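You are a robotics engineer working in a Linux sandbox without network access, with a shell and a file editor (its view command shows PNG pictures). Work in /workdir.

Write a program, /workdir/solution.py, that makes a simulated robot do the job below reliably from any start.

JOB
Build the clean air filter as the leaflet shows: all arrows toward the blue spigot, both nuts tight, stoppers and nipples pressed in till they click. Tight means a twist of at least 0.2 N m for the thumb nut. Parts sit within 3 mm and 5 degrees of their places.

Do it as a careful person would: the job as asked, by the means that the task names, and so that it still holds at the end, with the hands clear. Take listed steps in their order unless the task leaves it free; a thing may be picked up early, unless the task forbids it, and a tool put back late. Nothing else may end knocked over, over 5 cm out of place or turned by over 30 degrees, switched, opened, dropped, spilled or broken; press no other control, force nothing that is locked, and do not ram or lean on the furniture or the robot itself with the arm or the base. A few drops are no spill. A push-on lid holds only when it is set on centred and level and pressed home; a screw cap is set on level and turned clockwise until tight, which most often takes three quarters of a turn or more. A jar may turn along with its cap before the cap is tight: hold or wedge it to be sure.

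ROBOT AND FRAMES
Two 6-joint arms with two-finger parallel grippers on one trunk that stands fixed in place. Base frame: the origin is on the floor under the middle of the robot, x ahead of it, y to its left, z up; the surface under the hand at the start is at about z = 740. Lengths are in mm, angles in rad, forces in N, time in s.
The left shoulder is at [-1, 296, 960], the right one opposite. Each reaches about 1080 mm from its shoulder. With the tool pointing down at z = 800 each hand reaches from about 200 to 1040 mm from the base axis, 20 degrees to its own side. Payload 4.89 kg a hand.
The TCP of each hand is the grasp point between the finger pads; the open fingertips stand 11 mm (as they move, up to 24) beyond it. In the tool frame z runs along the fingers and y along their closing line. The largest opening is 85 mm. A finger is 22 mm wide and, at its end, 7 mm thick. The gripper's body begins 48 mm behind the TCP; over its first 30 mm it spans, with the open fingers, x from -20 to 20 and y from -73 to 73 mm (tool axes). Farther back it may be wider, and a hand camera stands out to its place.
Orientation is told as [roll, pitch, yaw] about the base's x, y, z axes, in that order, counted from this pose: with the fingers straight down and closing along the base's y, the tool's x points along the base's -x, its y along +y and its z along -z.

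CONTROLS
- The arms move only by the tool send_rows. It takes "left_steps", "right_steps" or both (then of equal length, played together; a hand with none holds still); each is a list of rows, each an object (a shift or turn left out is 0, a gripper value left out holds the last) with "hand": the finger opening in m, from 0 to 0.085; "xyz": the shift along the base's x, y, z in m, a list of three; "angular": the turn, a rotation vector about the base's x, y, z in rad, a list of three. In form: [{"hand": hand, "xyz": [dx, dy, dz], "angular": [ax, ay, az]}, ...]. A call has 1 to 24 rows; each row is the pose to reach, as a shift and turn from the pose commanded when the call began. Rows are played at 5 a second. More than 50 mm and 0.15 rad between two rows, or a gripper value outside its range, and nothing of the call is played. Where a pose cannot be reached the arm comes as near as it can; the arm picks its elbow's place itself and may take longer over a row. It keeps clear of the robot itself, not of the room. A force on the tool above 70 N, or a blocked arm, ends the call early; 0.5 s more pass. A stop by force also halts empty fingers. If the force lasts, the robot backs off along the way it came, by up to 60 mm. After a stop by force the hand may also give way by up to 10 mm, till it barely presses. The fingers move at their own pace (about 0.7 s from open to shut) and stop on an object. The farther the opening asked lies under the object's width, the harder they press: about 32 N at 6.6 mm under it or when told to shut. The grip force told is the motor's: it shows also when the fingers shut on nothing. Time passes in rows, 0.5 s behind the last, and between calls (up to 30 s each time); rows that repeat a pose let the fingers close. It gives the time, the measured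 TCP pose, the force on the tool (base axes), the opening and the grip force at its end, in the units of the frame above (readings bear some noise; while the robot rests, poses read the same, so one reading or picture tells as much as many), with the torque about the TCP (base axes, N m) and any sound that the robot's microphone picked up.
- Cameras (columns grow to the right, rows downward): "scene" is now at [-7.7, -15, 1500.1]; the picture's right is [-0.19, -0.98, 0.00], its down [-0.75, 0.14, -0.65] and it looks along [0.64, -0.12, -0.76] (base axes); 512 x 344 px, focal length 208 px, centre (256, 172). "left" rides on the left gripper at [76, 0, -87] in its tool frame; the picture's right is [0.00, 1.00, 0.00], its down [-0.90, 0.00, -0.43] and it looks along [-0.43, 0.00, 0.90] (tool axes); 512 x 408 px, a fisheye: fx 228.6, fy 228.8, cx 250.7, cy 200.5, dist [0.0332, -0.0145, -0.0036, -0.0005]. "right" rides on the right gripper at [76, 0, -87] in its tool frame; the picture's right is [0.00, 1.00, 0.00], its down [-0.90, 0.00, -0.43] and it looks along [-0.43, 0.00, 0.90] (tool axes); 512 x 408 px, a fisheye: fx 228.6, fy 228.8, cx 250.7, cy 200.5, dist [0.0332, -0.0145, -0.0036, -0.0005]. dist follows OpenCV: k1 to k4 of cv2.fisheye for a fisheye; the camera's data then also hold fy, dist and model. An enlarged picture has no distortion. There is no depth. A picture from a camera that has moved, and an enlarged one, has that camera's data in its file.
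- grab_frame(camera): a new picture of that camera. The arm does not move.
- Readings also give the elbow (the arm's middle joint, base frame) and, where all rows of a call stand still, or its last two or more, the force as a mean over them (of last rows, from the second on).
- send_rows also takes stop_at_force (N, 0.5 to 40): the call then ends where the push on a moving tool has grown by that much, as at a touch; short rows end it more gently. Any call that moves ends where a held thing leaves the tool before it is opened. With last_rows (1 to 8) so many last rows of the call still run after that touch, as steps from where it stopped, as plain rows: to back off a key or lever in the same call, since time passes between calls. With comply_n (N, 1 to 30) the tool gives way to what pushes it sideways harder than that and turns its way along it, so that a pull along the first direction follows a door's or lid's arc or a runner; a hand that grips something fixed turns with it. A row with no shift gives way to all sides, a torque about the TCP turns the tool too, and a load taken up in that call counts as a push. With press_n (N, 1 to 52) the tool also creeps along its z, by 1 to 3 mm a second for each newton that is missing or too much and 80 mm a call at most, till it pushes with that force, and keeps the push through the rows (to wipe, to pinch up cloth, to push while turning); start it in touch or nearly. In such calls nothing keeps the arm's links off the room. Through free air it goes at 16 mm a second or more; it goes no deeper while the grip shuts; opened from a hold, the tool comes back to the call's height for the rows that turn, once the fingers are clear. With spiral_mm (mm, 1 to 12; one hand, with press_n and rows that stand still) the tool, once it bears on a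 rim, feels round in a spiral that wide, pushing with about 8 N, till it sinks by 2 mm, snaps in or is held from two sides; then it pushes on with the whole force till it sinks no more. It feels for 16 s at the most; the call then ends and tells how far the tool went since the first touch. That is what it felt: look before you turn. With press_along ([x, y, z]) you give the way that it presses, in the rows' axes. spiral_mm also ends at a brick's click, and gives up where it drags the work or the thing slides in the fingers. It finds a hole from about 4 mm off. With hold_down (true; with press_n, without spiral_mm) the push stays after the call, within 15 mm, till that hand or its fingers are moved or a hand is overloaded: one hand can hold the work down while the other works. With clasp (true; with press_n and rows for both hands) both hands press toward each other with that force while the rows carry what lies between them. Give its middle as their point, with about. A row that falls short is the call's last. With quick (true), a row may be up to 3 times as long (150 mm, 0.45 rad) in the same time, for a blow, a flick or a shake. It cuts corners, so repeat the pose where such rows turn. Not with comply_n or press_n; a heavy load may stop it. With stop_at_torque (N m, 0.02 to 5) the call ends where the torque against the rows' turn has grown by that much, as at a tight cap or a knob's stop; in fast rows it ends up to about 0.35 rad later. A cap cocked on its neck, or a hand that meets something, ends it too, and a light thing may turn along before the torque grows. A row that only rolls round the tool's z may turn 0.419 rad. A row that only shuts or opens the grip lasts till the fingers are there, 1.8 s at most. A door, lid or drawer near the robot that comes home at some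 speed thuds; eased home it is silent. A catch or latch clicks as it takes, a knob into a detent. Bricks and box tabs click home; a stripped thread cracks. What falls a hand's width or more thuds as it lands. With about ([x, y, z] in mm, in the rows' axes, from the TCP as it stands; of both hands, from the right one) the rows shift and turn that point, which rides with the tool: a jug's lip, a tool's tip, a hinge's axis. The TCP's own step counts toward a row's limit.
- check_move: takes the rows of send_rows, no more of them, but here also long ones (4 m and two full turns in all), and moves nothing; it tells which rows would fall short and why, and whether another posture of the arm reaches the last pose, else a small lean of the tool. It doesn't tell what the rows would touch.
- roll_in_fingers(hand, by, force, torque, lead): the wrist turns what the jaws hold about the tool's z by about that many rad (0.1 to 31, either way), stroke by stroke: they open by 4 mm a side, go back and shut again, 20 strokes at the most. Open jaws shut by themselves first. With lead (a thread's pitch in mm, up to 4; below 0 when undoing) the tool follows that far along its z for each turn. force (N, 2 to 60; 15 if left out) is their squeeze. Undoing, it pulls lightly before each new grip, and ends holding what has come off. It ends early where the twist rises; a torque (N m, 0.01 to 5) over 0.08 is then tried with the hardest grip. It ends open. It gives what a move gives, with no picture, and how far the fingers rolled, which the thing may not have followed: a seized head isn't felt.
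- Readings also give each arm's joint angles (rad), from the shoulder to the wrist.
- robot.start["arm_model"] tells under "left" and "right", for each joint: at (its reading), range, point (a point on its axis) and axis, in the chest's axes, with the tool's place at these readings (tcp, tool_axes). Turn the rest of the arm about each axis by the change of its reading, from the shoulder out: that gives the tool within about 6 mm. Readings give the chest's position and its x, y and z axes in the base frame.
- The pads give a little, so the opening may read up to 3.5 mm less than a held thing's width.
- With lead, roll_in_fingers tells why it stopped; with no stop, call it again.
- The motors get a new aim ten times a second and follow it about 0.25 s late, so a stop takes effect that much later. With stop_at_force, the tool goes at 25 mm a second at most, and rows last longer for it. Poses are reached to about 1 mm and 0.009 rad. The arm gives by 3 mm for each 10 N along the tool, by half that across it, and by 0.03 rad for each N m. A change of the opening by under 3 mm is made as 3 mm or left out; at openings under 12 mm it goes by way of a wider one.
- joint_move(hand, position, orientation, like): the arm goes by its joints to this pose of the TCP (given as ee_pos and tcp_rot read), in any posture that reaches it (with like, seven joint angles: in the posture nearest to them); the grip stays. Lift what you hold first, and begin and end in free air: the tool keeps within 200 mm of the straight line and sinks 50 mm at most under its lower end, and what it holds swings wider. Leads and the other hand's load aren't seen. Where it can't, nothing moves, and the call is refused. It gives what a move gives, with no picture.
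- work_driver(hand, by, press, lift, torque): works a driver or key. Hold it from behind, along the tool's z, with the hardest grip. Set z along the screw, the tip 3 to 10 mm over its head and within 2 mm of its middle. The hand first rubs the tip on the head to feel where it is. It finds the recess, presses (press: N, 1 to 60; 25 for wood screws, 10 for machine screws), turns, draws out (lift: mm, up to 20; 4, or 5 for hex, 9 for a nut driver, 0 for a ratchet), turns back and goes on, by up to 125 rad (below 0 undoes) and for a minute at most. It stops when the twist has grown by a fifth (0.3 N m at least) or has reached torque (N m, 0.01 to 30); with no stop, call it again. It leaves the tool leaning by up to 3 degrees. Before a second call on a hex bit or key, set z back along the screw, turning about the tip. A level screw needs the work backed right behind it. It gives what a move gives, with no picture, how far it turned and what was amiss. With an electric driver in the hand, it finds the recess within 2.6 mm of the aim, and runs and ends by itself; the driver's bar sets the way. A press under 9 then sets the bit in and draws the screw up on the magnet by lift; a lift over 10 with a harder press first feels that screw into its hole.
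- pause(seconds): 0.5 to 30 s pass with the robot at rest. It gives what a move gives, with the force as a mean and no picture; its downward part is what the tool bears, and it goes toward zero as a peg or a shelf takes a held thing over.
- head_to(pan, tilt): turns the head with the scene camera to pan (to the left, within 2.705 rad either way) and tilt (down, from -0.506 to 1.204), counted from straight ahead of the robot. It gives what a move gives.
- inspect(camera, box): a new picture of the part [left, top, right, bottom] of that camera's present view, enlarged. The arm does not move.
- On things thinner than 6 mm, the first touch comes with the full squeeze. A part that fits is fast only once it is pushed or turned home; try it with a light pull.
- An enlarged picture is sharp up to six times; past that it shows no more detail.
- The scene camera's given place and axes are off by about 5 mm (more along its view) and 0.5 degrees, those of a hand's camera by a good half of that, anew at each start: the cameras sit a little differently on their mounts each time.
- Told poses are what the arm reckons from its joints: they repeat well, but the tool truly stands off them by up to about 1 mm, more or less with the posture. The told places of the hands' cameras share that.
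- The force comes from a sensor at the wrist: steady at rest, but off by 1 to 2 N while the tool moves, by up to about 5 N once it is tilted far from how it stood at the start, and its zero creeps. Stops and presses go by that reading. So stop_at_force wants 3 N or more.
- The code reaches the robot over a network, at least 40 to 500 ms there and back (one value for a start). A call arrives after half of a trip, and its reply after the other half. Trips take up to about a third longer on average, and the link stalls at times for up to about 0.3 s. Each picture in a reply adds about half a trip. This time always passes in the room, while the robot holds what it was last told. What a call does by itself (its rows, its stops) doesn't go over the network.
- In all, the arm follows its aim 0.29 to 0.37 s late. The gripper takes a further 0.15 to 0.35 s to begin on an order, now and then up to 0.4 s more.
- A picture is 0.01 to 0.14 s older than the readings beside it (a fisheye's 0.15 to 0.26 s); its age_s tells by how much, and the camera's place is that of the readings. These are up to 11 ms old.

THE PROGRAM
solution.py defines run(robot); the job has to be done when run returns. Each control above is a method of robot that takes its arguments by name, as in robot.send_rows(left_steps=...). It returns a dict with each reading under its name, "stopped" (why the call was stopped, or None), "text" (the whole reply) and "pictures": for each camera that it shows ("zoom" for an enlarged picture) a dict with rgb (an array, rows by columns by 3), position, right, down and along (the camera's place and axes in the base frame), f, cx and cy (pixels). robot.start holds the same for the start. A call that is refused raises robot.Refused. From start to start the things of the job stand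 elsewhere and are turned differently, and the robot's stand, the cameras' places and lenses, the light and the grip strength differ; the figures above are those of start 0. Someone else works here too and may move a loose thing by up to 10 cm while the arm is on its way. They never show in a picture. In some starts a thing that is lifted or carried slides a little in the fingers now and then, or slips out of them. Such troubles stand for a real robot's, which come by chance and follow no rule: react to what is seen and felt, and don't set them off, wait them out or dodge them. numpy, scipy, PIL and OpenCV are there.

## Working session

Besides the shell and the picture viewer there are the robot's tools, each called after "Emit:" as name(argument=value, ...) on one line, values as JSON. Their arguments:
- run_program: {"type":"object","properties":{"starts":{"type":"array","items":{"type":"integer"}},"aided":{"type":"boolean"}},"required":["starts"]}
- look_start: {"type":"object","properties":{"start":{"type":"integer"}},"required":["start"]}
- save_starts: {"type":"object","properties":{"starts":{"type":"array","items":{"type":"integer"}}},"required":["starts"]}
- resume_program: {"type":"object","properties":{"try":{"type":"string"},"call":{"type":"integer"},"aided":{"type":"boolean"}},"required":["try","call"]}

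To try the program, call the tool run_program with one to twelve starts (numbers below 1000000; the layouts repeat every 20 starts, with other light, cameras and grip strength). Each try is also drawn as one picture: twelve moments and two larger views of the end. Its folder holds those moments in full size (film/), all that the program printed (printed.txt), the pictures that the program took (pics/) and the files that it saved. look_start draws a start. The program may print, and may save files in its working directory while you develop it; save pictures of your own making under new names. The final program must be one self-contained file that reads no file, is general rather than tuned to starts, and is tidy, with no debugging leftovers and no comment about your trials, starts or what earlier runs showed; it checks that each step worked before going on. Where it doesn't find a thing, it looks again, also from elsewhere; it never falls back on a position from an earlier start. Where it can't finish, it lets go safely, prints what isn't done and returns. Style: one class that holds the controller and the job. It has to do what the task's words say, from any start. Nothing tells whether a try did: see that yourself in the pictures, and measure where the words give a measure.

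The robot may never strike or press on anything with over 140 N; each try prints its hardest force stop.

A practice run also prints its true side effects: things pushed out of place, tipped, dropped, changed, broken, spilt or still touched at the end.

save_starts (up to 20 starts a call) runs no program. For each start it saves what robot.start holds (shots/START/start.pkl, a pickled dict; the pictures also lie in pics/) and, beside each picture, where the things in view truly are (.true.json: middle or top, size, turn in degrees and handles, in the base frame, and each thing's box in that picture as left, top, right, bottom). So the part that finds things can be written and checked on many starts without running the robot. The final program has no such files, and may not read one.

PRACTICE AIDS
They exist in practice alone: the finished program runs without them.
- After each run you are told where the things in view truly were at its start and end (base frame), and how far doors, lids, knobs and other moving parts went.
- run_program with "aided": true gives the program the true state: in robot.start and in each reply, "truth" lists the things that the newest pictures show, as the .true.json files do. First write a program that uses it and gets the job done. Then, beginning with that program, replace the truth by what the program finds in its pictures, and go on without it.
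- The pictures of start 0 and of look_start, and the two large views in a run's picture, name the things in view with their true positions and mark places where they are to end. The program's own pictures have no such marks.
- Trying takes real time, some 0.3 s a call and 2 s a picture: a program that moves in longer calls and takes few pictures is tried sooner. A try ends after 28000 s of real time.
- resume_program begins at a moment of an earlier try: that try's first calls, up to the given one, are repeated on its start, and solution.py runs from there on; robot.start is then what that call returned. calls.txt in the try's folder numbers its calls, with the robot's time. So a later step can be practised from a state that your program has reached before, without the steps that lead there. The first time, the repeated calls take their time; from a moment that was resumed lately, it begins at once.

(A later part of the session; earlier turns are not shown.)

```bash
cd /workdir; cat src/40_find.py
```

```text
# ---------------------------------------------------------------- finding things

def find_fixtures(pics):
    """The poses of the table, the leaflet, the housing and the block, or None if one of them is in doubt."""
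    found = {"table": locate(pics, EDGES["table"], (700, -100), 850, TABLE_Z, 5.0, np.arange(-12, 12.5))}
    table = found["table"][0]
    if table is None:
        return None
    front = table[:2, 3] - (100, 0)
    for kind, height in (("housing", 68), ("block", 16)):
        found[kind] = locate(pics, EDGES[kind], front, 380, TABLE_Z + height, 2.5, np.arange(0, 180, 2))
    steps = [(x, y, 0, 0, 0, a) for x, y, a in product(range(-90, 91, 9), range(-135, 136, 9), range(-12, 13, 3))]
    leaflet, _ = best_of(pics[-2:], EDGES["leaflet"], table @ shift(130, 0, 4) @ turn(Y, 29), steps, 2.0)
    found["leaflet"] = fit(pics, EDGES["leaflet"], leaflet, reach=8)
    if min(score for _, score in found.values()) < 0.45:
        return None
    poses = {kind: pose for kind, (pose, _) in found.items()}
    return {**poses, "housing": red_to_blue(pics, "housing", poses["housing"])}


def red_to_blue(pics, kind, pose):
    """The pose of the housing or the cover, turned round if need be so that its red and blue marks fit."""
    def agreement(guess):
        marks = apply(guess, RED_AND_BLUE[kind])
        return sum(colours_at(pic, marks) @ [1, 0, -1] @ ([1, -1] * in_view(pic, marks)) for pic in pics)

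    return max((pose, pose @ turn(Z, 180)), key=agreement)


def fit_mount(pics, edges, poses):
    """Fits the error of a camera's mount together with the poses of the flat marks that its pictures show."""
    error, score = np.eye(4), 0.0
    for reach in (6.0, 2.0):
        boxes = [placed_boxes(poses[0], BOXES["housing"]) if i else [] for i in range(len(poses))]
        seen = [(pic, i, visible_edges(pic, edges[i], pose, boxes[i])) for pic in pics for i, pose in enumerate(poses)]
        seen = [view for view in seen if len(view[2]) > 15]
        if len(seen) < 4:
            return error, poses, 0.0

        def draw(x, seen=seen, error=error, poses=poses):
            mount, *marks = map(nudged, [error, *poses], x.reshape(-1, 6))
            return [draw_edges(Thing(**{**vars(pic), "pose": pic.pose @ mount}), rows, marks[i])
                    for pic, i, rows in seen]

        spread = [3, 3, 4, 0.4, 0.4, 0.4] + [5, 5, 0.1, 0, 0, 2] * len(poses)
        x, score = adjust([view[0] for view in seen], draw, spread, reach)
        error, *poses = map(nudged, [error, *poses], x.reshape(-1, 6))
    return error, poses, score


def table_colour(pic, table, boxes):
    """The log colour of the bare table in a picture."""
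    ground = apply(table, [(x, y, 0) for x, y in product(range(-335, 340, 12), range(-485, 490, 12))])
    ground = ground[in_view(pic, ground, boxes)]
    return np.median(np.log(colours_at(pic, ground) + 2), 0) if len(ground) else np.full(3, np.nan)


def silhouette(pic, kind, pose):
    """The log colours of the pixels inside a turned part's outline, and of those just around it."""
    mask = np.zeros(pic.rgb.shape[:2], np.uint8)
    rings = [apply(pose, circle(r, z, 2)[:, :3]) for z, r in PROFILES[kind]]
    for pair in zip(rings, rings[1:]):
        cv2.fillConvexPoly(mask, cv2.convexHull(np.rint(project(pic, np.vstack(pair))).astype(np.int32)), 1)
    scale = pic.focal[0] / distance(pic.pose, pose)
    inside, outside = (cv2.distanceTransform(m, cv2.DIST_L2, 3) / scale for m in (mask, 1 - mask))
    return np.log(pic.rgb[inside > 1.2] + 2), np.log(pic.rgb[(outside > 1.2) & (outside < 4)] + 2)


def facing(pic, pose, points, normal):
    """How squarely the camera looks at points on a part's face: 1 from straight ahead, 0 from the side."""
    return unit(apply(inv(pose), pic.pose[:3, 3]) - np.mean(points, 0)) @ normal


def reads_as(pic, pose, word):
    """How well the label on a cartridge's top matches a word, from -1 to 1."""
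    ink = cv2.putText(np.zeros((60, 200), np.uint8), word, (5, 40), cv2.FONT_HERSHEY_DUPLEX, 1, 255, 4)
    left, top, width, height = cv2.boundingRect(ink)
    rows = round(4 * LETTER_HEIGHTS[word])
    ink = cv2.resize(ink[top:top + height, left:left + width], (100, rows), interpolation=cv2.INTER_AREA)
    ink = np.pad(ink, (((34 - rows) // 2,) * 2, (2, 2))).astype(np.float32)
    xs, ys = np.meshgrid(np.arange(-5, 5, 0.25), np.arange(-3.2, 24.8, 0.25), indexing="ij")
    label = np.log(colours_at(pic, apply(pose, np.stack([xs, ys, 0 * xs + 30], -1))).sum(-1) + 6)
    ink, label = (cv2.GaussianBlur(image, (0, 0), 1.5) - cv2.GaussianBlur(image, (0, 0), 10) for image in (ink, label))
    return cv2.matchTemplate(label, ink, cv2.TM_CCOEFF_NORMED).max()


def contrast(inside, around):
    """How well two sets of colours can be told apart, from 0 to 1."""
    one, other = np.median(inside, 0), np.median(around, 0)
    shares = [(np.abs(colours - one).sum(1) < np.abs(colours - other).sum(1)).mean() for colours in (inside, around)]
    return shares[0] - shares[1]


def look_of(pic, kind, pose):
    """How a part looks, as in STEPS, and how well its colour fills its outline (0 to 1)."""
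    if kind == "cartridge":
        face = np.array([(x, y, 30) for x in (-6.3, 6.3) for y in (-24, -21, -9, -5, 0, 5, 10, 15, 20, 25)])
        arrow = [(x, -15.2, 30) for x in (-3, 0, 2)]
        on_top = facing(pic, pose, face, Z) > 0.3
        if not on_top:
            sides = [(apply(turn(X, a), face - (a != 180) * 2.5 * Z), apply(turn(X, a), Z)) for a in (90, 180, 270)]
            face = max(sides, key=lambda side: facing(pic, pose, *side))[0]
        colour, ink = (np.median(np.log(colours_at(pic, apply(pose, points)) + 2), 0) for points in (face, arrow))
        marks, fill = (np.nan, np.nan), 1.0
        if on_top:
            label = reads_as(pic, pose, "CARBON") - reads_as(pic, pose, "MESH")
            marks = np.clip(ink[1] - colour[1], -0.25, 0.25), 0.6 * label
            fill = float(abs(marks[0]) > 0.2 and in_view(pic, apply(pose, face)).mean() > 0.8)
    else:
        inside, around = silhouette(pic, kind, pose)
        if min(len(inside), len(around)) < 10:
            return np.zeros(4), 0.0
        colour, other = np.median(inside, 0), np.median(around, 0)
        fill = max(contrast(inside, around), contrast(tint_of(inside), tint_of(around)))
        marks = 0.25 * (colour[1] - other[1]), np.nan
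    return np.array([*tint_of(colour - pic.ground), *marks]), fill


def tint_of(colours):
    return colours[..., [0, 2]] - colours[..., [1]]


def unlikeness(look, step):
    """How far a look is from a step's. Glare pales strong colours, so their strength counts less than their hue."""
    seen, meant = (np.r_[one[:2] / np.hypot(1, np.linalg.norm(one[:2]) / 1.2), one[2:]] for one in (look, step.look))
    return np.linalg.norm(np.nan_to_num(seen - meant))


def middle_of(part):
    return apply(part.pose, MIDDLES[part.kind])


def recognised(pic, kind, pose, score):
    """The part at the pose, or None if the picture shows no such colours there."""
    look, fill = look_of(pic, kind, pose)
    if fill > 0.55 and min(unlikeness(look, step) for step in STEPS if step.kind == kind) < 0.45:
        return Thing(kind=kind, pose=pose, look=look, score=score)
    return None


def turned_edges(edges, attitude, height):
    """The edges that a part in that attitude shows to a camera that high above it."""
    rows = edges(apply(inv(attitude), height * Z))
    return np.hstack([apply(attitude, rows[:, :3]), rows[:, 3:] @ attitude[:3, :3].T])


def find_parts(pic, middle, radius, boxes):
    """The small parts that rest on the table around the middle in their usual way."""
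    parts = []
    for kind, height, yaw_step in (("cartridge", 60, 6), ("nut", 15, 360), ("stopper", 8, 10), ("nipple", 8, 8)):
        rest = RESTS[kind]
        rows = turned_edges(EDGES[kind], rest, 2000)
        plane = plane_edges([pic], middle, radius, TABLE_Z + height, 1.0, boxes)
        for guess, _ in match(plane, rows[rows[:, 2] > height - 4], range(0, 360, yaw_step), 10):
            pose = shift(z=-height) @ guess @ rest
            for start in [pose, pose @ OVERTURNED[kind]] if kind in PROFILES else [pose]:
                pose, score = fit([pic], EDGES[kind], start, reach=1.5, boxes=boxes)
                if score > 0.54 and in_view(pic, apply(pose, part_points(kind)), boxes).mean() > 0.75:
                    parts.append(recognised(pic, kind, levelled(kind, pose), score))
    return distinct(filter(None, parts))


def has_gone(pic, part, boxes):
    """Whether a picture shows a part's place well, but not the part."""
    shown = in_view(pic, apply(part.pose, part_points(part.kind)), boxes).mean() > 0.9
    return shown and fit([pic], EDGES[part.kind], part.pose, boxes=boxes)[1] < 0.45


def distinct(parts):
    """Of parts that would overlap, only the one that was seen best."""
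    kept = []
    for part in sorted(parts, key=lambda p: -p.score - (p.kind in ("cartridge", "cover"))):
        if not overlaps(part, kept):
            kept.append(part)
    return kept


def overlaps(part, others):
    return any(box_distances(middle_of(part)[None], boxes_of([other])).min() < 4 for other in others)


def levelled(kind, pose):
    """The pose without the slight tilt of a measurement; a round part is also spun till its y axis is level."""
    centred = pose @ shift(*MIDDLES[kind])
    if kind in PROFILES:
        centred = centred @ twist(Z * np.arctan2(-pose[2, 1], -pose[2, 0]))
    steepest = centred[:3, np.abs(centred[2, :3]).argmax()]
    if abs(steepest[2]) > 0.9975:
        centred = swung(centred, steepest * np.sign(steepest[2]), Z)
    return centred @ inv(shift(*MIDDLES[kind]))


def right_way_round(pics, pose, boxes):
    """Of the four poses in which a cartridge fills the same space, the one that its arrow speaks for."""
    arrow = polyline(ARROW, 30, 0.7)

    def evidence(guess):
        views = [(pic, visible_edges(pic, lambda eye: arrow, guess, boxes), facing(pic, guess, arrow[:, :3], Z))
                 for pic in pics]
        return sum(square * (edge_response(pic, *draw_edges(pic, rows, guess), 2.0) - 0.25).sum()
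                   for pic, rows, square in views if square > 0.2 and len(rows))

    return max((pose, *(pose @ turn(axis, 180) for axis in (X, Y, Z))), key=evidence)


# ---------------------------------------------------------------- finding a part that has fallen

OUTLINES = {**EDGES, "cartridge": frame_edges}
CARTRIDGE_RESTS = (RESTS["cartridge"], *HALFWAY_RESTS["cartridge"][1:3])


@lru_cache(None)
def surface(kind):
    return np.vstack([circle(r, z, 4)[:, :3] for z, r in PROFILES[kind]]) if kind in PROFILES else part_points(kind)


def screens(things):
    """The boxes that may hide a part: not the table under it, and not the clear cover."""
    return boxes_of(thing for thing in things if thing.kind not in ("table", "cover"))


def novelty(pic, grid, boxes, step):
    """Weights for the edges on a grid: low where known things show, unless the step's colour shows there."""
    eye = pic.pose[:3, 3]
    known = hidden(eye + (grid - eye) * (TABLE_Z + 1 - eye[2]) / (grid[..., 2:] - eye[2]), eye, swollen(boxes, 2.5))
    tint = tint_of(cv2.GaussianBlur(np.log(colours_at(pic, grid) + 8), (0, 0), 0.7) - pic.ground)
    own = np.linalg.norm(tint - step.look[:2], axis=-1) + 0.1 < np.linalg.norm(tint - (0.05, -0.05), axis=-1)
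    return np.where(known & ~cv2.dilate(own.astype(np.uint8), np.ones((5, 5))).astype(bool), 0.4, 1.0)


def sightings(pic, step, middle, boxes):
    """Rough poses, in any attitude, in which the step's part would fit a picture; the best first."""
    if step.kind in PROFILES:
        sides, res, heights = [turn(X, a) for a in range(0, 181, 15)], 1.0, (12, 80)
    else:
        sides = [turn(X, a) @ turn(Z, b) for a in range(0, 91, 15)
                 for b in np.arange(0, 180, 15 / np.sin(np.radians(a + 1)))]
        res, heights = 2.0, (12, 45, 85)
    found, eye = [], pic.pose[:3, 3]
    for height in heights:
        plane = plane_edges([pic], middle, 180, TABLE_Z + height, res)
        plane.field *= novelty(pic, plane.grid, boxes, step)
        for side in sides:
            side = side @ inv(shift(*MIDDLES[step.kind]))
            rows = turned_edges(OUTLINES[step.kind], side, 330)
            rows[:, :2] *= 330 / (330 - rows[:, 2:3])
            weight = np.sum(rows[:, 3:5] ** 2) ** -0.7 * len(rows)
            found += [(score * weight, swung(guess, Z, eye - guess[:3, 3]) @ side)
                      for guess, score in match(plane, rows, range(0, 360, 12), 4)]
    return [pose for _, pose in sorted(found, key=lambda f: -f[0])]


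def on_housing(pics, housing, middle):
    """Rough poses, near the middle, of a cartridge that is wedged in the housing's opening or rests on its top."""
    steps = [(*step, 0, 0, 0) for step in product(range(-24, 25, 4), range(-9, 10, 3), range(-9, 10, 3))]
    starts = [housing @ shift(x, 0, 14) @ turn(X, a) for x, a in product(range(-144, 145, 48), range(10, 171, 10))]
    guesses = [best_of(pics, frame_edges, start, steps, 3.0, housing[:3, :3])[0]
               for start in starts if np.linalg.norm(start[:2, 3] - middle[:2]) < 130]
    for rest in CARTRIDGE_RESTS:
        rows, height = turned_edges(frame_edges, rest, 2000), 2 * rest[2, 3]
        plane = plane_edges(pics, middle, 130, housing[2, 3] + height, 1.5)
        tops = match(plane, rows[rows[:, 2] > height - 1], range(0, 180, 4), 12)
        guesses += [shift(z=-height) @ top @ rest for top, _ in tops]
    return guesses


def refit(pics, kind, pose, boxes, reach, spread=4.0):
    """Like fit, with all six freedoms but above the table; a part that is mostly hidden scores less."""
    pose, score = fit(pics, OUTLINES[kind], pose, np.repeat([spread, 1.5 * spread], 3), reach, boxes=boxes)
    if (sunk := TABLE_Z - apply(pose, surface(kind))[:, 2].min()) > 2.5:
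        resting = (spread, spread, 0.3, 2, 2, spread)
        pose, score = fit(pics, OUTLINES[kind], shift(z=sunk) @ pose, resting, reach, boxes=boxes)
    seen = np.mean([in_view(pic, apply(pose, part_points(kind)), swollen(boxes, -3)).mean() for pic in pics])
    return pose, score * min(1.0, 0.55 + seen)


def polish(pics, kind, pose, boxes):
    """Refits a pose from starting points all around it, for as long as its score grows."""
    hops = [shift(*size * axis) for size in (3.5, -3.5) for axis in (X, Y, Z)]
    hops += [turn(axis, size) for size in (10, -10) for axis in (X, Y, Z)[:2 if kind in PROFILES else 3]]
    best = refit(pics, kind, pose, boxes, 2.0)
    for _ in range(4):
        last, best = best, best_fit([best] + [refit(pics, kind, best[0] @ hop, boxes, 2.0) for hop in hops])
        if best[1] < last[1] + 0.02:
            break
    return best


def find_fallen(pics, step, middle, things):
    """Likely poses of the step's part, in any attitude and on anything. The first picture is from above."""
    kind, boxes, opaque = step.kind, boxes_of(things), screens(things)
    known, rough = [thing for thing in things if thing.kind in RESTS], []
    guesses = [(pic, pose) for pic, count in zip(pics, (300, 170, 170, 170))
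               for pose in sightings(pic, step, middle, boxes)[:count]]
    if kind == "cartridge":
        housing = next(thing.pose for thing in things if thing.kind == "housing")
        guesses += [(pics[0], pose) for pose in on_housing(pics, housing, middle)]
    for pic, pose in guesses:
        ray, span = unit(pic.pose[:3, 3] - pose[:3, 3]), 40 if kind in PROFILES else 24
        depths = [(*ray * depth, 0, 0, 0) for depth in range(-span, span + 1, 3)]
        pose, support = best_of(pics, OUTLINES[kind], pose, depths, 3.0, boxes=opaque)
        gap = box_distances(apply(pose, part_points(kind)), boxes).min()
        if -12 < gap < 15 and not overlaps(Thing(kind=kind, pose=pose), known):
            rough.append((pose, support + 0.015 * min(gap + 2, 0)))
    fits = [refit(pics, kind, pose, opaque, 4.0) for pose, _ in sorted(rough, key=lambda r: -r[1])[:60]]
    if kind in PROFILES:
        fits = [(pose, score) for pose, score in fits if any(recognised(pic, kind, pose, score) for pic in pics[:2])]
    parts = [Thing(kind=kind, pose=pose, score=score) for pose, score in fits if score > 0.35]
    parts = [identify(pics, part, things) for part in distinct(part for part in parts if not overlaps(part, known))[:4]]
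    return [part for part in parts if part and not overlaps(part, known)]


def attitudes(kind, pose):
    """The pose, and others about the same middle that a part might be mistaken in."""
    if kind not in PROFILES:
        rests = product(range(0, 180, 12), CARTRIDGE_RESTS)
        return [pose, pose @ turn(X, 90), *(shift(*pose[:2, 3], TABLE_Z) @ turn(Z, yaw) @ rest for yaw, rest in rests)]
    sides = [turn(Z, yaw) @ turn(Y, tilt) for tilt in (45, 90, 135) for yaw in range(0, 360, 36)]
    sides += [turn(Y, 0), turn(Y, 180)]
    middle = shift(*apply(pose, MIDDLES[kind]))
    return [pose, pose @ OVERTURNED[kind], *(middle @ side @ inv(shift(*MIDDLES[kind])) for side in sides)]


def rests_on(kind, pose, boxes):
    """Whether a part at the pose touches one of the boxes without sinking into any."""
    return -4 < box_distances(apply(pose, surface(kind)), boxes).min() < 6


def identify(pics, part, things):
    """The part near a rough pose, as several pictures show it; None if there is none that rests on something."""
    kind, boxes, opaque = part.kind, boxes_of(things), screens(things)

    def likeliest(fits, count):
        ranked = sorted(fits, key=lambda f: -f[1] - 0.08 * (np.abs(levelled(kind, f[0])[2, :3]).max() > 0.999))
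        return [pose for pose, _ in ranked if rests_on(kind, pose, boxes)][:count]

    steps = [(*step, 0, 0, 0) for step in product(np.arange(-7.5, 8, 2.5), repeat=3)]
    starts = [best_of(pics, OUTLINES[kind], start, steps, 3.0, boxes=opaque)[0] for start in attitudes(kind, part.pose)]
    fits = [refit(pics, kind, start, opaque, 3.0) for start in (part.pose, *starts)]
    for pose in likeliest([polish(pics, kind, pose, opaque) for pose in likeliest(fits, 3)], 1):
        score = np.mean(sorted(refit([pic], kind, pose, opaque, 1.0, 0.7)[1] for pic in pics)[-3:])
        pose = levelled(kind, right_way_round(pics, pose, opaque) if kind == "cartridge" else pose)
        points = apply(pose, part_points(kind))
        merits = [in_view(pic, points, swollen(opaque, -3)).mean() + 0.3 * facing(pic, pose, [Z], Z) for pic in pics]
        if score > 0.6:
            views = [pics[i] for i in np.argsort(np.negative(merits))[:2]]
            return next(filter(None, (recognised(pic, kind, pose, score) for pic in views)), None)
    return None


def cover_at(pose):
    return Thing(kind="cover", pose=pose, look=np.zeros(4), score=1.0)


def find_leaning_cover(pics, middle):
    """The cover, face up and maybe leaning on something, or None. The first picture is from above."""
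    rows = cover_edges()
    inner, spread, fits = rows[np.abs(rows[:, 0] - 15) < 100], (4, 4, 4, 5, 5, 3), []
    for height in (15, 45, 75):
        plane = plane_edges(pics[:1], middle, 150, TABLE_Z + height, 1.5)
        for guess, _ in match(plane, inner[inner[:, 2] == 0], range(0, 360, 3), 3):
            ray = unit(apply(inv(guess), pics[0].pose[:3, 3]))
            leans = product(range(-24, 25, 4), range(-32, 33, 8), range(-24, 25, 4))
            steps = [(*ray * depth, a, b, 0) for depth, a, b in leans]
            pose, _ = best_of(pics, lambda eye: inner, guess, steps, 3.0, guess[:3, :3])
            pose, _ = fit(pics, lambda eye: inner, pose, spread, 4.0)
            fits.append(fit(pics, cover_edges, pose, spread, 3.0))
    pose, score = best_fit(fits)
    return cover_at(pose) if score > 0.55 else None
```

```bash
cd /workdir; cat src/25_arm.py; cat main.py; cat t5.py
```

```text
# ---------------------------------------------------------------- the arms and the hands

SIDE = {"left": 1, "right": -1}
OTHER = {"left": "right", "right": "left"}
SHOULDER = np.array([60.0, 420.0, 960.0])
UPPER_ARM, FOREARM, WRIST_LINK, WRIST_TO_TCP = 425.0, 392.0, 100.0, 242.1
BALL_RADII = np.array([50, 50, 50, 50, 50, 50, 50, 57, 54, 50])
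CAMERA = shift(76, 0, -87) @ turn(Y, -25.5) @ turn(Z, 90)
CAMERA_BOX = (60, 97, -14, 14, -114, -82)
HUB = {"left": np.array([500, 140, 1050]), "right": np.array([500, -240, 1050])}
PARK = {"left": shift(330, 400, 1250) @ TOOL_DOWN, "right": shift(300, -285, 1300) @ TOOL_DOWN}


def posture(hand, poses):
    """For a stack of tool poses: their leeway to the arm's limits, the wrist's roll, and balls around the arm."""
    mirror = np.array([1, SIDE[hand], 1])
    x, z = poses[:, :3, 0] * mirror, poses[:, :3, 2] * mirror
    wrist = poses[:, :3, 3] * mirror - SHOULDER - WRIST_TO_TCP * z
    radius = np.maximum(np.hypot(wrist[:, 0], wrist[:, 1]), 135)
    pan = np.arctan2(wrist[:, 1], wrist[:, 0]) + np.arcsin(134 / radius)
    ahead = np.stack([np.cos(pan), np.sin(pan), 0 * pan], 1)
    outward = np.cross(Z, ahead)
    link = unit(np.cross(z, outward))
    fore_end = wrist - WRIST_LINK * link + 127 * outward
    far, high = (fore_end * ahead).sum(1), fore_end[:, 2]
    bend = np.arccos(np.clip((far ** 2 + high ** 2 - UPPER_ARM ** 2 - FOREARM ** 2) / (2 * UPPER_ARM * FOREARM), -1, 1))
    lift = np.arctan2(far, high) - np.arctan2(FOREARM * np.sin(bend), UPPER_ARM + FOREARM * np.cos(bend))
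    pitch = lift + bend - np.arctan2(-link[:, 2], (link * ahead).sum(1))
    roll = np.arctan2(-(x * np.cross(link, z)).sum(1), -(x * link).sum(1)) * SIDE[hand]
    elbow = UPPER_ARM * (np.sin(lift)[:, None] * ahead + np.cos(lift)[:, None] * Z) - 7 * outward
    balls = [elbow + (fore_end - elbow) * f for f in (0.3, 0.6, 0.8)] + [fore_end + 20 * outward]
    balls += [fore_end + 10 * outward + 30 * way for way in (unit(fore_end - elbow), -Z)]
    balls += [elbow + 20 * outward, wrist - WRIST_LINK * link - 15 * link, wrist - 15 * z, wrist + 55 * z]
    balls = (np.stack(balls, 1) + SHOULDER) * mirror
    parked = apply(PARK[OTHER[hand]], [(0, 0, -40), (0, 0, -200)])
    apart = np.linalg.norm(balls[:, :, None] - parked, axis=-1).min((1, 2))
    leeway = [bend - 0.22, 2.75 - bend, pitch + 1, 2.97 - np.abs(roll), 0.9 - np.abs((z * outward).sum(1)),
              radius / 220 - 1, apart / 185 - 1]
    return np.min(leeway, 0), roll, balls


def fingertip(opening):
    """How far the fingertips stand beyond the TCP."""
    return np.interp(opening, [27, 55, 85], [24, 20, 11])


def finger_boxes(opening):
    h, tip = opening / 2, fingertip(opening)
    one = [(-11, 11, h, h + 7, tip - 38, tip), (-7.5, 7.5, h + 5, h + 13, tip - 46, tip - 7),
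           (-13.5, 13.5, h + 5, h + 30, tip - 58, tip - 42), (-19.5, 19.5, 8, 48 + h / 2, -58, tip - 60),
           (-19.5, 19.5, 8, 68, -90, -58)]
    return one + [(x0, x1, -y1, -y0, z0, z1) for x0, x1, y0, y1, z0, z1 in one]


PALM_BOXES = [(-30, 30, -42, 42, -105, -50), (-38, 38, -38, 38, -160, -90), (-53, -30, -20, 20, -120, -83)]


@lru_cache(None)
def hand_points(opening):
    """Points on the hand, and the room that each of them needs."""
    boxes = finger_boxes(opening)
    fine = np.vstack([box_points(box, 6.5) for box in boxes[:2] + boxes[5:7]])
    coarse = np.vstack([box_points(box, 22) for box in [*boxes[2:5], *boxes[7:], *PALM_BOXES, CAMERA_BOX]])
    return np.vstack([fine, coarse]), np.repeat([0.0, 3.0], [len(fine), len(coarse)])


def clearances(hand, poses, opening, boxes, load=None):
    """For a stack of tool poses, the gap from the arm, the hand and its load to the boxes; -99 if out of reach."""
    leeway, _, balls = posture(hand, poses)
    points, room = hand_points(round(opening))
    if load is not None:
        points, room = np.vstack([points, load]), np.append(room, np.zeros(len(load)))
    gaps = np.full(len(poses), -99.0)
    for i in np.flatnonzero(leeway > 0):
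        camera = apply(poses[i], [(90, 0, -100)])
        if np.linalg.norm(balls[i, :4] - camera, axis=1).min() > 85:
            near = [box for box, gap in zip(boxes, box_distances(poses[i, None, :3, 3], boxes)[:, 0]) if gap < 230]
            gaps[i] = (box_distances(balls[i], boxes) - BALL_RADII).min()
            if near:
                gaps[i] = min(gaps[i], (box_distances(apply(poses[i], points), near) - room).min())
    return gaps


def sweep(hand, start, goal, step=45.0):
    """Poses on a straight line, close enough to be rows; the wrist rolls evenly, within its range."""
    roll = posture(hand, np.array([start, goal]))[1]
    lean = swing(start[:3, 2], goal[:3, 2])
    count = int(distance(start, goal) / step) + 1
    while True:
        shares = np.arange(1, count + 1) / count
        poses = np.array([twist(f * lean) @ start for f in shares])
        poses[:, :3, 3] = start[:3, 3] + shares[:, None] * (goal[:3, 3] - start[:3, 3])
        lag = posture(hand, poses)[1] - roll[0] - shares * (roll[1] - roll[0])
        poses = poses @ np.array([twist(Z * a) for a in lag])
        widest = max(degrees_between(a, b) for a, b in zip([start, *poses], poses))
        if widest < 8 or count > 90:
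            return poses
        count = max(count + 1, min(int(count * widest / 7.8), 91))


@lru_cache(None)
def part_points(kind):
    return np.vstack([box_points(box, 30 if kind == "cover" else 14) for box in BOXES[kind]])


def raised(pose, level, opening, load=None):
    """The tool pose, lifted if need be so that no point of the hand or its load is below the level."""
    points = hand_points(round(opening))[0]
    lowest = apply(pose, points if load is None else np.vstack([points, load]))[:, 2].min()
    return shift(z=max(0.0, level - lowest)) @ pose


def upright(pose):
    """The tool pose, swung about the TCP so that the fingers point straight down."""
    return swung(pose, pose[:3, 2], -Z)


def moved_to(pose, point):
    return shift(*(point - pose[:3, 3])) @ pose


def crossing(hand, start, goal, opening, room, load=None):
    """Poses that lead above everything on the table, from over the start to over the goal; None if there are none."""
    for level in (CRUISE_Z, CRUISE_Z + 70, CRUISE_Z + 160):
        first, last = (raised(pose, level, opening, load) for pose in (start, goal))
        needed = min(8.0, clearances(hand, np.array([first, last]), opening, room, load).min() - 2)
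        straight = [raised(upright(pose), level, opening, load) for pose in (first, last)]
        drawn_in = [moved_to(pose, HUB[hand]) for pose in (first, *straight, last)]
        for detour in ([], straight, drawn_in[3:], drawn_in[:1], drawn_in) if needed > -6 else ():
            stops = [first, *detour, last]
            legs = [sweep(hand, a, b, 45 if load is None else 30) for a, b in zip(stops, stops[1:])]
            if all(clearances(hand, leg, opening, room, load).min() > needed for leg in legs):
                return np.vstack([first[None], *legs])
    return None


def lowered(hand, poses, opening, boxes, load, ends):
    """A crossing that carries its load no higher than it must: some 35 mm above the boxes."""
    boxes, sink, free = swollen(boxes, 12), np.zeros(len(poses)), np.arange(len(poses))
    for depth in range(0, 130, 10):
        free = free[clearances(hand, shift(z=-depth - 15) @ poses[free], opening, boxes, load) > 5]
        sink[free] = depth
    sink[[0, -1]] = np.minimum(sink[[0, -1]], poses[[0, -1], 2, 3] - [end[2, 3] for end in ends])
    rows_apart = np.abs(np.subtract.outer(*[np.arange(len(poses))] * 2))
    sink = (sink + 25 * np.maximum(rows_apart - 1, 0)).min(1)
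    return np.array([shift(z=-depth) @ pose for depth, pose in zip(sink, poses)])


DROP={'stopper':(0.2,1),'nipple':(0.3,1),'nut':(0.4,1),'cartridge':(0.25,2)}
def run(robot):
    b=Dbg(robot); b.drop=dict(DROP); b.rng=np.random.default_rng(int(robot.start['pictures']['left']['rgb'][200:210,250].sum()))
    try: b.build()
    except Exception: b.p(_tb.format_exc()); print(_tb.format_exc()[-400:])
    b.p('END t',b.state['time_s'],'fitted',len(b.fitted),'cpu',_time.process_time())
from dev import *
import sys
TAB={0:(750,-135),1:(752,-78),2:(750,-129),3:(700,-80),4:(801,-82),5:(752,-130),6:(750,-80),7:(748,-76),8:(802,-132),9:(751,-185),10:(708,-79),11:(652,-180),12:(653,-178),13:(651,-176),14:(751,-76),15:(798,-77),16:(751,-79),17:(752,-131),18:(802,-80),19:(750,-79)}
LF={0:(122,48,-2),1:(94,-99,3),2:(105,-52,2),3:(111,48,-7),5:(95,73,2),7:(94,86,2),8:(100,43,-6),9:(92,-8,-5),10:(110,43,0),12:(132,-18,0),13:(102,-81,6),15:(114,39,-2),16:(106,55,-6),19:(107,18,-1)}
NAME={'housing cover':'cover','blanking stopper':'stopper'}
def mkscene(things,part,act):
    boxes=boxes_of(things); tab=[t for t in things if t.kind=='table'][0].pose
    room=boxes_of(t for t in things if t.kind in('table','leaflet'))+placed_boxes(tab,[(-350,350,-500,500,0,108)])
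    return Thing(boxes=boxes,room=room,active=act,failed=[],spots=free_spots(tab,boxes,part[:3,3]))
def lean(T): return np.degrees(np.arccos(min(1,-T[2,2])))
def pdesc(pl,pose): 
    a,b=pose@pl.grasp.pose,pl.target@pl.grasp.pose
    return f"{'' if pl.seated else 'R'}w{pl.grasp.width:.0f}{pl.hand[0]}{lean(a):.0f}>{lean(b):.0f}{'' if lean(b)<10 else 'hi' if b[2,0]>0 else 'lo'}/{pl.cost:.0f}"
if __name__=='__main__':
  for s in map(int,sys.argv[1:]):
    tab=shift(*TAB[s],740); lf=LF.get(s,(125,0,0))
    things=[Thing(kind='table',pose=tab),Thing(kind='leaflet',pose=tab@shift(lf[0],lf[1],4)@turn(Z,lf[2])@turn(Y,29)),Thing(kind='block',pose=tab@shift(-157,0,16)@turn(Z,90))]
    if s==12: things[-1].pose=shift(494,-201,756)@turn(Z,-86.3)
    loose=[]; nip=['red nipple','blue nipple']
    for t in truth(s):
        n=NAME.get(t['name'],t['name']); T=shift(*t['centre'])@turn(Z,t['yaw'])
        if n=='filter housing': H=shift(z=25)@T; things.append(Thing(kind='housing',pose=H)); continue
        if n=='pressure nipple': n=nip.pop()
        k=[x.kind for x in STEPS if x.name==n][0]
        T={'cartridge':T,'cover':shift(z=-7)@T,'nut':shift(z=-7)@T,'stopper':T@turn(Z,180)@turn(Y,90)@shift(z=-3),'nipple':T@turn(Y,90)@shift(z=-10.5)}[k]
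        loose.append(Thing(kind=k,pose=T,name=n))
    act='left'; out=[]; t0=time.time()
    for st in STEPS:
        c=[p for p in loose if p.name==st.name]; seat=H@st.seat
        if c:
            p=c[0]; loose=[q for q in loose if q is not p]; pose=p.pose; d=[]
            for _ in range(3):
                pl=plan_for(p.kind,pose,seat,mkscene(things+loose,pose,act))
                if not pl: d.append(f'NONE{pose[:2,3].round()}'); break
                d.append(pdesc(pl,pose)); act=pl.hand; pose=pl.target
                if pl.seated: break
            if len(d)>1 or not pl or pl.cost>6: out.append(st.name[:3]+':'+'+'.join(d))
        things.append(Thing(kind=st.kind,pose=seat))
    print(s,' '.join(out),f'{time.time()-t0:.0f}s',flush=True)
```

```bash
cd /workdir; cat dbg.py | head -120; cat dev.py | head -30; ls runs | tail -15; ls runs/024_start2011 | head; 
```

```text
import pickle as _pk, time as _time, traceback as _tb
np.set_printoptions(precision=2,suppress=True,linewidth=170)
def heading(v): return np.degrees(np.arctan2(v[1],v[0]))
def desc(T): return 'None' if T is None else f'({T[0,3]:.1f},{T[1,3]:.1f},{T[2,3]:.1f}) yaw {heading(T[:3,0]):.1f} up {np.round(T[:3,2],3)}'
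_STD=('time_s','left_','right_','chest','head pan','truth')
class _Rob:
    def __init__(s,r,log): s._r=r; s._log=log; s.start=r.start; s.Refused=r.Refused; s.n=0; s.truth=None
    def __getattr__(s,k):
        f=getattr(s._r,k)
        def g(**a):
            r=f(**a); s.n+=1
            if r.get('pictures') and 'truth' in r: s.truth=r['truth']
            return r
        return g
class Dbg(FilterBuilder):
    n=0
    def __init__(s,robot):
        s.log=open('log.txt','w',buffering=1); super().__init__(_Rob(robot,None))
    def p(s,*a): print(*a,file=s.log)
    def call(s,control,**a):
        r=super().call(control,**a)
        ex=[l[:300] for l in s.state['text'].split('\n') if l and not l.startswith(_STD) and 'joints allow' not in l and 'hardest' not in l and 'as was asked' not in l]
        if ex: s.p(f'   #{s.robot.n} t{s.state["time_s"]} {control}',ex)
        return r
    def snap(s,hand,point=None,radius=None):
        p=super().snap(hand,point,radius); s.n+=1
        d=dict(vars(p),rgb=p.rgb.astype('u1'),fields={},hand=hand,point=point,radius=radius,tool=s.tool(hand),t=s.state['time_s'],
               fixtures={k:v.pose for k,v in s.fixtures.items()},held=s.held and (s.held.part.kind,s.held.grip),opening=s.opening(hand),
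               loose=[dict(vars(t)) for t in s.loose],fitted=[dict(vars(t)) for t in s.fitted],truth=s.robot.truth,call=s.robot.n,mount=dict(s.mount))
        _pk.dump(d,open(f'p{s.n:03d}.pkl','wb')); p.n=s.n
        return p
    def get_bearings(s):
        super().get_bearings()
        for k,v in s.fixtures.items(): s.p(k,desc(v.pose))
    def note(s,what,kind,val,T,T0):
        if T is None: T=T0=np.eye(4)
        d=(T-T0)[:3,3]; r=np.degrees(rotvec_between(T0,T))
        s.p(f'  [{s.n}] #{s.robot.n} t{s.state["time_s"]:.0f} {what} {kind} {val:.2f} d {d} r {r}', f"F {s.state[s.active+'_wrist_force']} z {T[2,3]:.1f}" if what in('insert','press','roll') else desc(T) if what in('examine','fallen','relocate') else '')
    def plan(s,part,step):
        t=_time.process_time(); p=super().plan(part,step); g=part.pose@p.grasp.pose; h=p.target@p.grasp.pose
        s.p(f'PLAN {step.name} at {part.pose[:3,3]} up {part.pose[:3,2]} {p.hand} w{p.grasp.width} o{p.grasp.opening} tilt {np.degrees(np.arccos(min(1,-g[2,2]))):.0f}>{np.degrees(np.arccos(min(1,-h[2,2]))):.0f} cam {"high" if h[2,0]>0.01 else "low"} cost {p.cost:.1f}', 'direct' if p.seated else f'relay {p.target[:3,3]}', f'{_time.process_time()-t:.1f}s #{s.robot.n}')
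        return p
    def survey(s,step):
        s.p(f'SURVEY BEGIN [{s.n}] lost_at',s.lost_at,[m.name for m in s.missing()])
        super().survey(step); nm={id(p):st.name for st,p in s.named_parts()}
        s.p('SURVEY t',s.state['time_s'],f'[{s.n}]','; '.join(f"{nm.get(id(p),'?'+p.kind)[:7]} {p.pose[0,3]:.0f},{p.pose[1,3]:.0f} {p.score:.2f}" for p in s.loose),'MISSING',[m.name for m in s.missing()])
    def look_for_fallen(s,point):
        s.p(f'LOOKFALLEN [{s.n+1}] {point}',[m.name for m in s.missing()]); super().look_for_fallen(point)
    def note_trouble(s,step,trouble):
        s.snap(s.active)
        s.p(f'TROUBLE [{s.n}] #{s.robot.n} t{s.state["time_s"]} {step.name}: {trouble}; tool {desc(s.tool(s.active))} w {s.opening(s.active)}')
    drop={}
    def play(s,hand,poses,opening=None,**o):
        k=s.held and s.held.hand==hand and s.held.part.kind
        if k and not o and len(poses)>8 and not getattr(s.held,'rolled',0):
            s.held.rolled=1; p,n=s.drop.get(k,(0,0))
            if n and s.rng.random()<p:
                s.drop[k]=(p,n-1); i=int(s.rng.integers(0,min(len(poses)-5,19))); base=s.tool(hand); w=s.opening(hand)
                rows=[{"xyz":((q-base)[:3,3]/1000).tolist(),"angular":rotvec_between(base,q).tolist(),"hand":0 if j<i else min(w+14,85)/1000} for j,q in enumerate(poses[:i+4])]
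                s.call('send_rows',**{hand+'_steps':rows}); s.grip(hand,0); s.p(f'INJECT {k} row {i}/{len(poses)} tool {desc(s.tool(hand))}')
                return 'the held thing left the tool (injected)'
        return super().play(hand,poses,opening,**o)
import glob,pickle,json,time
import numpy as np, cv2
from PIL import Image
_src=''.join(open(f).read() for f in sorted(glob.glob('/workdir/src/[1-8]*.py'))); open('/workdir/v/all.py','w').write(_src); exec(compile(_src,'/workdir/v/all.py','exec'))
np.set_printoptions(precision=2,suppress=True,linewidth=160)
def mk(p): return picture_of(p)
def LP(f): return mk(pickle.load(open(f,'rb')))
def LJ(f):
    p={k:(np.array(v) if isinstance(v,list) else v) for k,v in json.load(open(f+'.json')).items()}; p['rgb']=np.array(Image.open(f+'.png').convert('RGB')); return mk(p)
def toolpose(r,h):
    T=shift(*r[h+'_ee_pos']); T[:3,:3]=Rotation.from_euler('xyz',r[h+'_tcp_rot']).as_matrix(); return T@TOOL_DOWN
def startpics(s):
    st=pickle.load(open(f'/workdir/shots/{s}/start.pkl','rb'))
    return [picture_of(st['pictures'][h],tool=toolpose(st,h)) for h in ('left','right')],st
def truth(s):
    T={}
    for cn in ['scene','left','right']:
        for t in json.load(open(f'/workdir/shots/{s%20}/pics/000_{cn}.true.json'))['things']: T[(t['name'],tuple(t['centre']))]=t
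    return list(T.values())
def overlay(pic,items,k=2,gamma=.7):
    im=(255*(cv2.resize(pic.rgb.astype('f4'),None,fx=k,fy=k,interpolation=cv2.INTER_CUBIC).clip(0,255)/255)**gamma).astype('u1')
    for it in items:
        e,T=it[:2]; e=EDGES[e] if isinstance(e,str) else e
        if T is None: continue
        rows=visible_edges(pic,e,T)
        if not len(rows): continue
        uv=(draw_edges(pic,rows,T)[0]+.5)*k-.5
        for q in uv: cv2.circle(im,(int(round(q[0])),int(round(q[1]))),0 if k<2 else 1,(0,255,0),-1)
        if len(it)>2: cv2.putText(im,it[2],(int(uv[:,0].min()),int(uv[:,1].min())-3),0,.45,(255,255,0))
    return im
023_start77706
023_start8128
023_start91230
024_start2000
024_start2001
024_start2004
024_start2006
024_start2008
024_start2009
024_start2011
024_start2012
024_start2015
024_start2016
024_start2017
024_start2018
calls.txt
film
film.png
log.txt
p001.pkl
p002.pkl
p003.pkl
p004.pkl
p005.pkl
p006.pkl
```

```bash
cd /workdir; grep -n -E "PLAN stopper|PLAN blank|TROUBLE|other arm" runs/024_start2011/log.txt | tail -22 | cut -c1-330; echo; grep -n -E "PLAN|TROUBLE|confirm|examine" runs/024_start2008/log.txt | sed -n 1,40p | cut -c1-220
```

```text
324:   #927 t2590.3 send_rows ['left hand out of reach, approached as far as the arm can: row 3 (row 3: the arm would meet the other arm; short by 33.0 mm and 0.017 rad)']
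325:   #928 t2591.6 send_rows ['left hand out of reach, approached as far as the arm can: row 3 (row 3: the arm would meet the other arm; short by 33.0 mm and 0.017 rad)']
326:   #929 t2592.8 send_rows ['left hand out of reach, approached as far as the arm can: row 3 (row 3: the arm would meet the other arm; short by 33.0 mm and 0.017 rad)']
327:   #930 t2594.1 send_rows ['left hand out of reach, approached as far as the arm can: row 3 (row 3: the arm would meet the other arm; short by 33.0 mm and 0.017 rad)']
328:   #931 t2595.4 send_rows ['left hand out of reach, approached as far as the arm can: row 3 (row 3: the arm would meet the other arm; short by 33.0 mm and 0.017 rad)']
329:TROUBLE [273] #932 t2595.4 stopper: the left arm does not get there; tool (354.4,-414.9,886.9) yaw 172.3 up [ 0.64 -0.07 -0.77] w 50.3
332:PLAN stopper at [ 367.45 -448.73  748.48] up [-0.99  0.1  -0.  ] left w16 o30 tilt 40>50 cam high cost 11.8 direct 0.4s #946
333:   #949 t2646.3 send_rows ['left hand out of reach, approached as far as the arm can: row 2 (row 2: the arm would meet the other arm; short by 30.0 mm and 0.017 rad)']
334:   #950 t2648.4 send_rows ['left hand out of reach, approached as far as the arm can: row 3 (row 3: the arm would meet the other arm; short by 30.0 mm and 0.017 rad)']
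335:   #951 t2649.7 send_rows ['left hand out of reach, approached as far as the arm can: row 3 (row 3: the arm would meet the other arm; short by 27.0 mm and 0.017 rad)']
336:   #952 t2651.0 send_rows ['left hand out of reach, approached as far as the arm can: row 3 (row 3: the arm would meet the other arm; short by 27.0 mm and 0.017 rad)']
337:   #953 t2652.2 send_rows ['left hand out of reach, approached as far as the arm can: row 3 (row 3: the arm would meet the other arm; short by 27.0 mm and 0.017 rad)']
338:   #954 t2653.5 send_rows ['left hand out of reach, approached as far as the arm can: row 3 (row 3: the arm would meet the other arm; short by 27.0 mm and 0.017 rad)']
339:TROUBLE [279] #955 t2653.5 stopper: the left arm does not get there; tool (352.8,-420.9,885.5) yaw 173.3 up [ 0.64 -0.06 -0.77] w 50.3
342:PLAN stopper at [ 367.62 -448.83  748.59] up [-0.99  0.1  -0.  ] left w16 o30 tilt 40>50 cam high cost 11.8 direct 0.4s #969
343:   #972 t2703.4 send_rows ['left hand out of reach, approached as far as the arm can: row 2 (row 2: the arm would meet the other arm; short by 36.0 mm and 0.017 rad)']
344:   #973 t2704.7 send_rows ['left hand out of reach, approached as far as the arm can: row 3 (row 3: the arm would meet the other arm; short by 35.0 mm and 0.017 rad)']
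345:   #974 t2706.0 send_rows ['left hand out of reach, approached as far as the arm can: row 3 (row 3: the arm would meet the other arm; short by 35.0 mm and 0.017 rad)']
346:   #975 t2707.2 send_rows ['left hand out of reach, approached as far as the arm can: row 3 (row 3: the arm would meet the other arm; short by 35.0 mm and 0.017 rad)']
347:   #976 t2708.5 send_rows ['left hand out of reach, approached as far as the arm can: row 3 (row 3: the arm would meet the other arm; short by 35.0 mm and 0.017 rad)']
348:   #977 t2709.8 send_rows ['left hand out of reach, approached as far as the arm can: row 3 (row 3: the arm would meet the other arm; short by 35.0 mm and 0.017 rad)']
349:TROUBLE [285] #978 t2709.8 stopper: the left arm does not get there; tool (354.6,-412.6,887.1) yaw 172.9 up [ 0.64 -0.07 -0.76] w 50.3

10:PLAN mesh guard at [ 484.31 -222.89  770.  ] up [0. 0. 1.] left w16.0 o30.0 tilt 0>0 cam low cost 3.0 direct 0.3s #50
11:  [24] #52 t127 confirm cartridge fill 1.00 [ 0.13 -0.09  0.25 -0.32] 0.83 d [0.04 0.24 0.  ] r [ 0.    0.   -0.25] 
17:PLAN coarse cartridge at [515.94 182.21 770.  ] up [0. 0. 1.] left w16.0 o30.0 tilt 0>0 cam low cost 2.0 direct 0.1s #65
18:  [28] #67 t154 confirm cartridge fill 1.00 [-0.35  0.48  0.25 -0.02] 0.90 d [-0.13 -0.47  0.  ] r [ 0.    0.   -0.38] 
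24:PLAN medium cartridge at [ 639.97 -527.73  770.  ] up [0. 0. 1.] right w16.0 o30.0 tilt 30>30 cam low cost 6.5 relay [ 648.79 -449.75  770.  ] 1.0s #80
25:  [32] #83 t188 confirm cartridge fill 1.00 [-0.7  -0.76  0.25  0.  ] 0.86 d [ 1.66 -0.7   0.  ] r [ 0.    0.   -0.18] 
28:PLAN medium cartridge at [ 648.79 -449.75  770.  ] up [0. 0. 1.] right w16.0 o30.0 tilt 0>0 cam low cost 2.1 direct 0.1s #95
29:  [34] #98 t219 confirm cartridge fill 1.00 [-0.44 -0.61  0.25 -0.  ] 0.74 d [-0.53  2.87  0.  ] r [ 0.    0.   -0.49] 
35:PLAN fine cartridge at [797.16 116.38 770.  ] up [0. 0. 1.] left w16.0 o30.0 tilt 0>0 cam low cost 3.4 direct 0.1s #114
36:  [38] #117 t256 confirm cartridge fill 1.00 [ 0.59  0.02 -0.25 -0.  ] 0.88 d [-0.74  1.11  0.  ] r [0.   0.   1.35] 
39:TROUBLE [39] #126 t271.5 fine cartridge: the held thing left the tool (injected); tool (738.0,-126.8,907.5) yaw -178.7 up [ 0.  0. -1.] w 0.0
45:  [50] #152 t363 examine cartridge 0.86 d [-0.05  0.   -0.39] r [ 0.4   0.   -0.19] (735.2,-32.4,823.8) yaw -88.2 up [-0.75 -0.03  0.66]
48:  [54] #161 t389 examine cartridge 0.87 d [-0.05 -0.39 -0.49] r [ 0.15 -0.27  0.2 ] (735.2,-32.8,823.3) yaw -88.0 up [-0.75 -0.04  0.66]
49:PLAN fine cartridge at [735.19 -32.78 823.3 ] up [-0.75 -0.04  0.66] left w16.0 o30.0 tilt 15>34 cam high cost 3.7 relay [830.55 189.75 770.  ] 0.1s #161
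50:  [55] #163 t401 confirm cartridge fill 1.00 [ 0.61  0.03 -0.25 -0.  ] 0.82 d [0.63 1.05 0.  ] r [-0.   -0.    0.11] 
53:TROUBLE [56] #170 t412.2 fine cartridge: the held thing left the tool (injected); tool (773.0,71.8,943.2) yaw -141.1 up [ 0.   -0.01 -1.  ] w 0.0
59:  [67] #194 t494 examine cartridge 0.79 d [0.46 0.02 0.69] r [ 0.42 -0.26 -0.05] (735.7,6.9,825.5) yaw -88.8 up [-0.82 -0.02  0.58]
61:  [71] #203 t521 examine cartridge 0.75 d [ 0.09 -0.02  0.32] r [ 0.03  0.25 -0.25] (735.8,6.9,825.8) yaw -89.1 up [-0.81 -0.01  0.58]
62:PLAN fine cartridge at [735.77   6.86 825.83] up [-0.81 -0.01  0.58] right w16.0 o30.0 tilt 15>40 cam high cost 4.4 relay [830.55 189.75 770.  ] 0.3s #203
63:  [72] #205 t534 confirm cartridge fill 1.00 [0.58 0.03  nan  nan] 0.76 d [-1.02 -0.17  0.  ] r [   3.06 -179.97   -0.22] 
64:PLAN fine cartridge at [734.76   6.7  825.83] up [ 0.81  0.02 -0.58] right w16.0 o30.0 tilt 0>35 cam low cost 2.1 relay [830.55 189.75 767.5 ] 0.3s #205
65:  [73] #207 t537 confirm cartridge fill 1.00 [ 0.62  0.04 -0.25 -0.03] 0.68 d [1.49 0.03 0.  ] r [   3.62 -179.96   -0.22] 
66:PLAN fine cartridge at [736.25   6.72 825.83] up [-0.81 -0.02  0.58] right w16.0 o30.0 tilt 15>40 cam high cost 4.3 relay [830.55 189.75 770.  ] 0.2s #207
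67:  [74] #209 t540 confirm cartridge fill 1.00 [0.6  0.06  nan  nan] 0.76 d [-1.58 -0.24  0.  ] r [ -3.66 179.96   0.22] 
68:PLAN fine cartridge at [734.67   6.48 825.83] up [ 0.81  0.02 -0.58] right w16.0 o30.0 tilt 0>35 cam low cost 2.1 relay [830.55 189.75 767.5 ] 0.3s #209
69:  [75] #211 t543 confirm cartridge fill 1.00 [ 0.61  0.06 -0.25 -0.02] 0.67 d [1.5  0.28 0.  ] r [   3.67 -179.96   -0.22] 
70:TROUBLE [76] #212 t542.8 fine cartridge: it does not lie still; tool (735.1,6.4,894.6) yaw -179.1 up [-0.  0. -1.] w 50.0
76:  [87] #237 t630 examine cartridge 0.79 d [ 0.4  -0.11  1.15] r [ 0.16 -0.05 -0.46] (735.8,6.7,825.6) yaw -89.0 up [-0.81 -0.02  0.58]
78:  [91] #246 t658 examine cartridge 0.75 d [-0.32  0.27  0.4 ] r [ 0.45 -0.01 -0.33] (735.5,7.0,826.0) yaw -89.3 up [-0.82 -0.02  0.58]
79:PLAN fine cartridge at [735.51   6.96 826.04] up [-0.82 -0.02  0.58] right w16.0 o30.0 tilt 15>40 cam high cost 4.4 relay [830.55 189.75 770.  ] 0.3s #246
80:  [92] #248 t670 confirm cartridge fill 1.00 [0.6  0.04  nan  nan] 0.72 d [-0.67 -0.15  0.  ] r [   2.94 -179.96   -1.65] 
81:PLAN fine cartridge at [734.84   6.81 826.04] up [ 0.82  0.02 -0.58] right w16.0 o30.0 tilt 1>35 cam low cost 2.1 relay [830.55 189.75 767.5 ] 0.3s #248
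82:  [93] #250 t673 confirm cartridge fill 1.00 [ 0.62  0.04 -0.25 -0.01] 0.64 d [ 1.14 -0.03  0.  ] r [   3.9  -179.95   -1.65] 
83:PLAN fine cartridge at [735.98   6.77 826.04] up [-0.82 -0.02  0.58] right w16.0 o30.0 tilt 15>40 cam high cost 4.4 relay [830.55 189.75 770.  ] 0.3s #250
84:  [94] #252 t676 confirm cartridge fill 1.00 [0.61 0.07  nan  nan] 0.68 d [-1.85 -0.11  0.  ] r [ -3.75 179.95   1.65] 
85:PLAN fine cartridge at [734.12   6.67 826.04] up [ 0.82  0.02 -0.58] right w16.0 o30.0 tilt 1>35 cam low cost 2.1 relay [830.55 189.75 767.5 ] 0.3s #252
86:  [95] #254 t679 confirm cartridge fill 1.00 [ 0.62  0.02 -0.25 -0.02] 0.64 d [2.18 0.3  0.  ] r [   3.75 -179.95   -1.65] 
87:TROUBLE [96] #255 t679.4 fine cartridge: it does not lie still; tool (734.5,6.4,894.3) yaw -179.0 up [ 0.    0.01 -1.  ] w 50.0
93:  [107] #280 t767 examine cartridge 0.77 d [0.42 0.04 1.  ] r [ 0.14  0.03 -0.32] (735.8,6.9,825.7) yaw -88.9 up [-0.81 -0.02  0.58]
95:  [111] #289 t792 examine cartridge 0.77 d [-0.06 -0.19  0.08] r [-0.06 -0.05 -0.05] (735.7,6.7,825.7) yaw -88.9 up [-0.81 -0.01  0.58]
```

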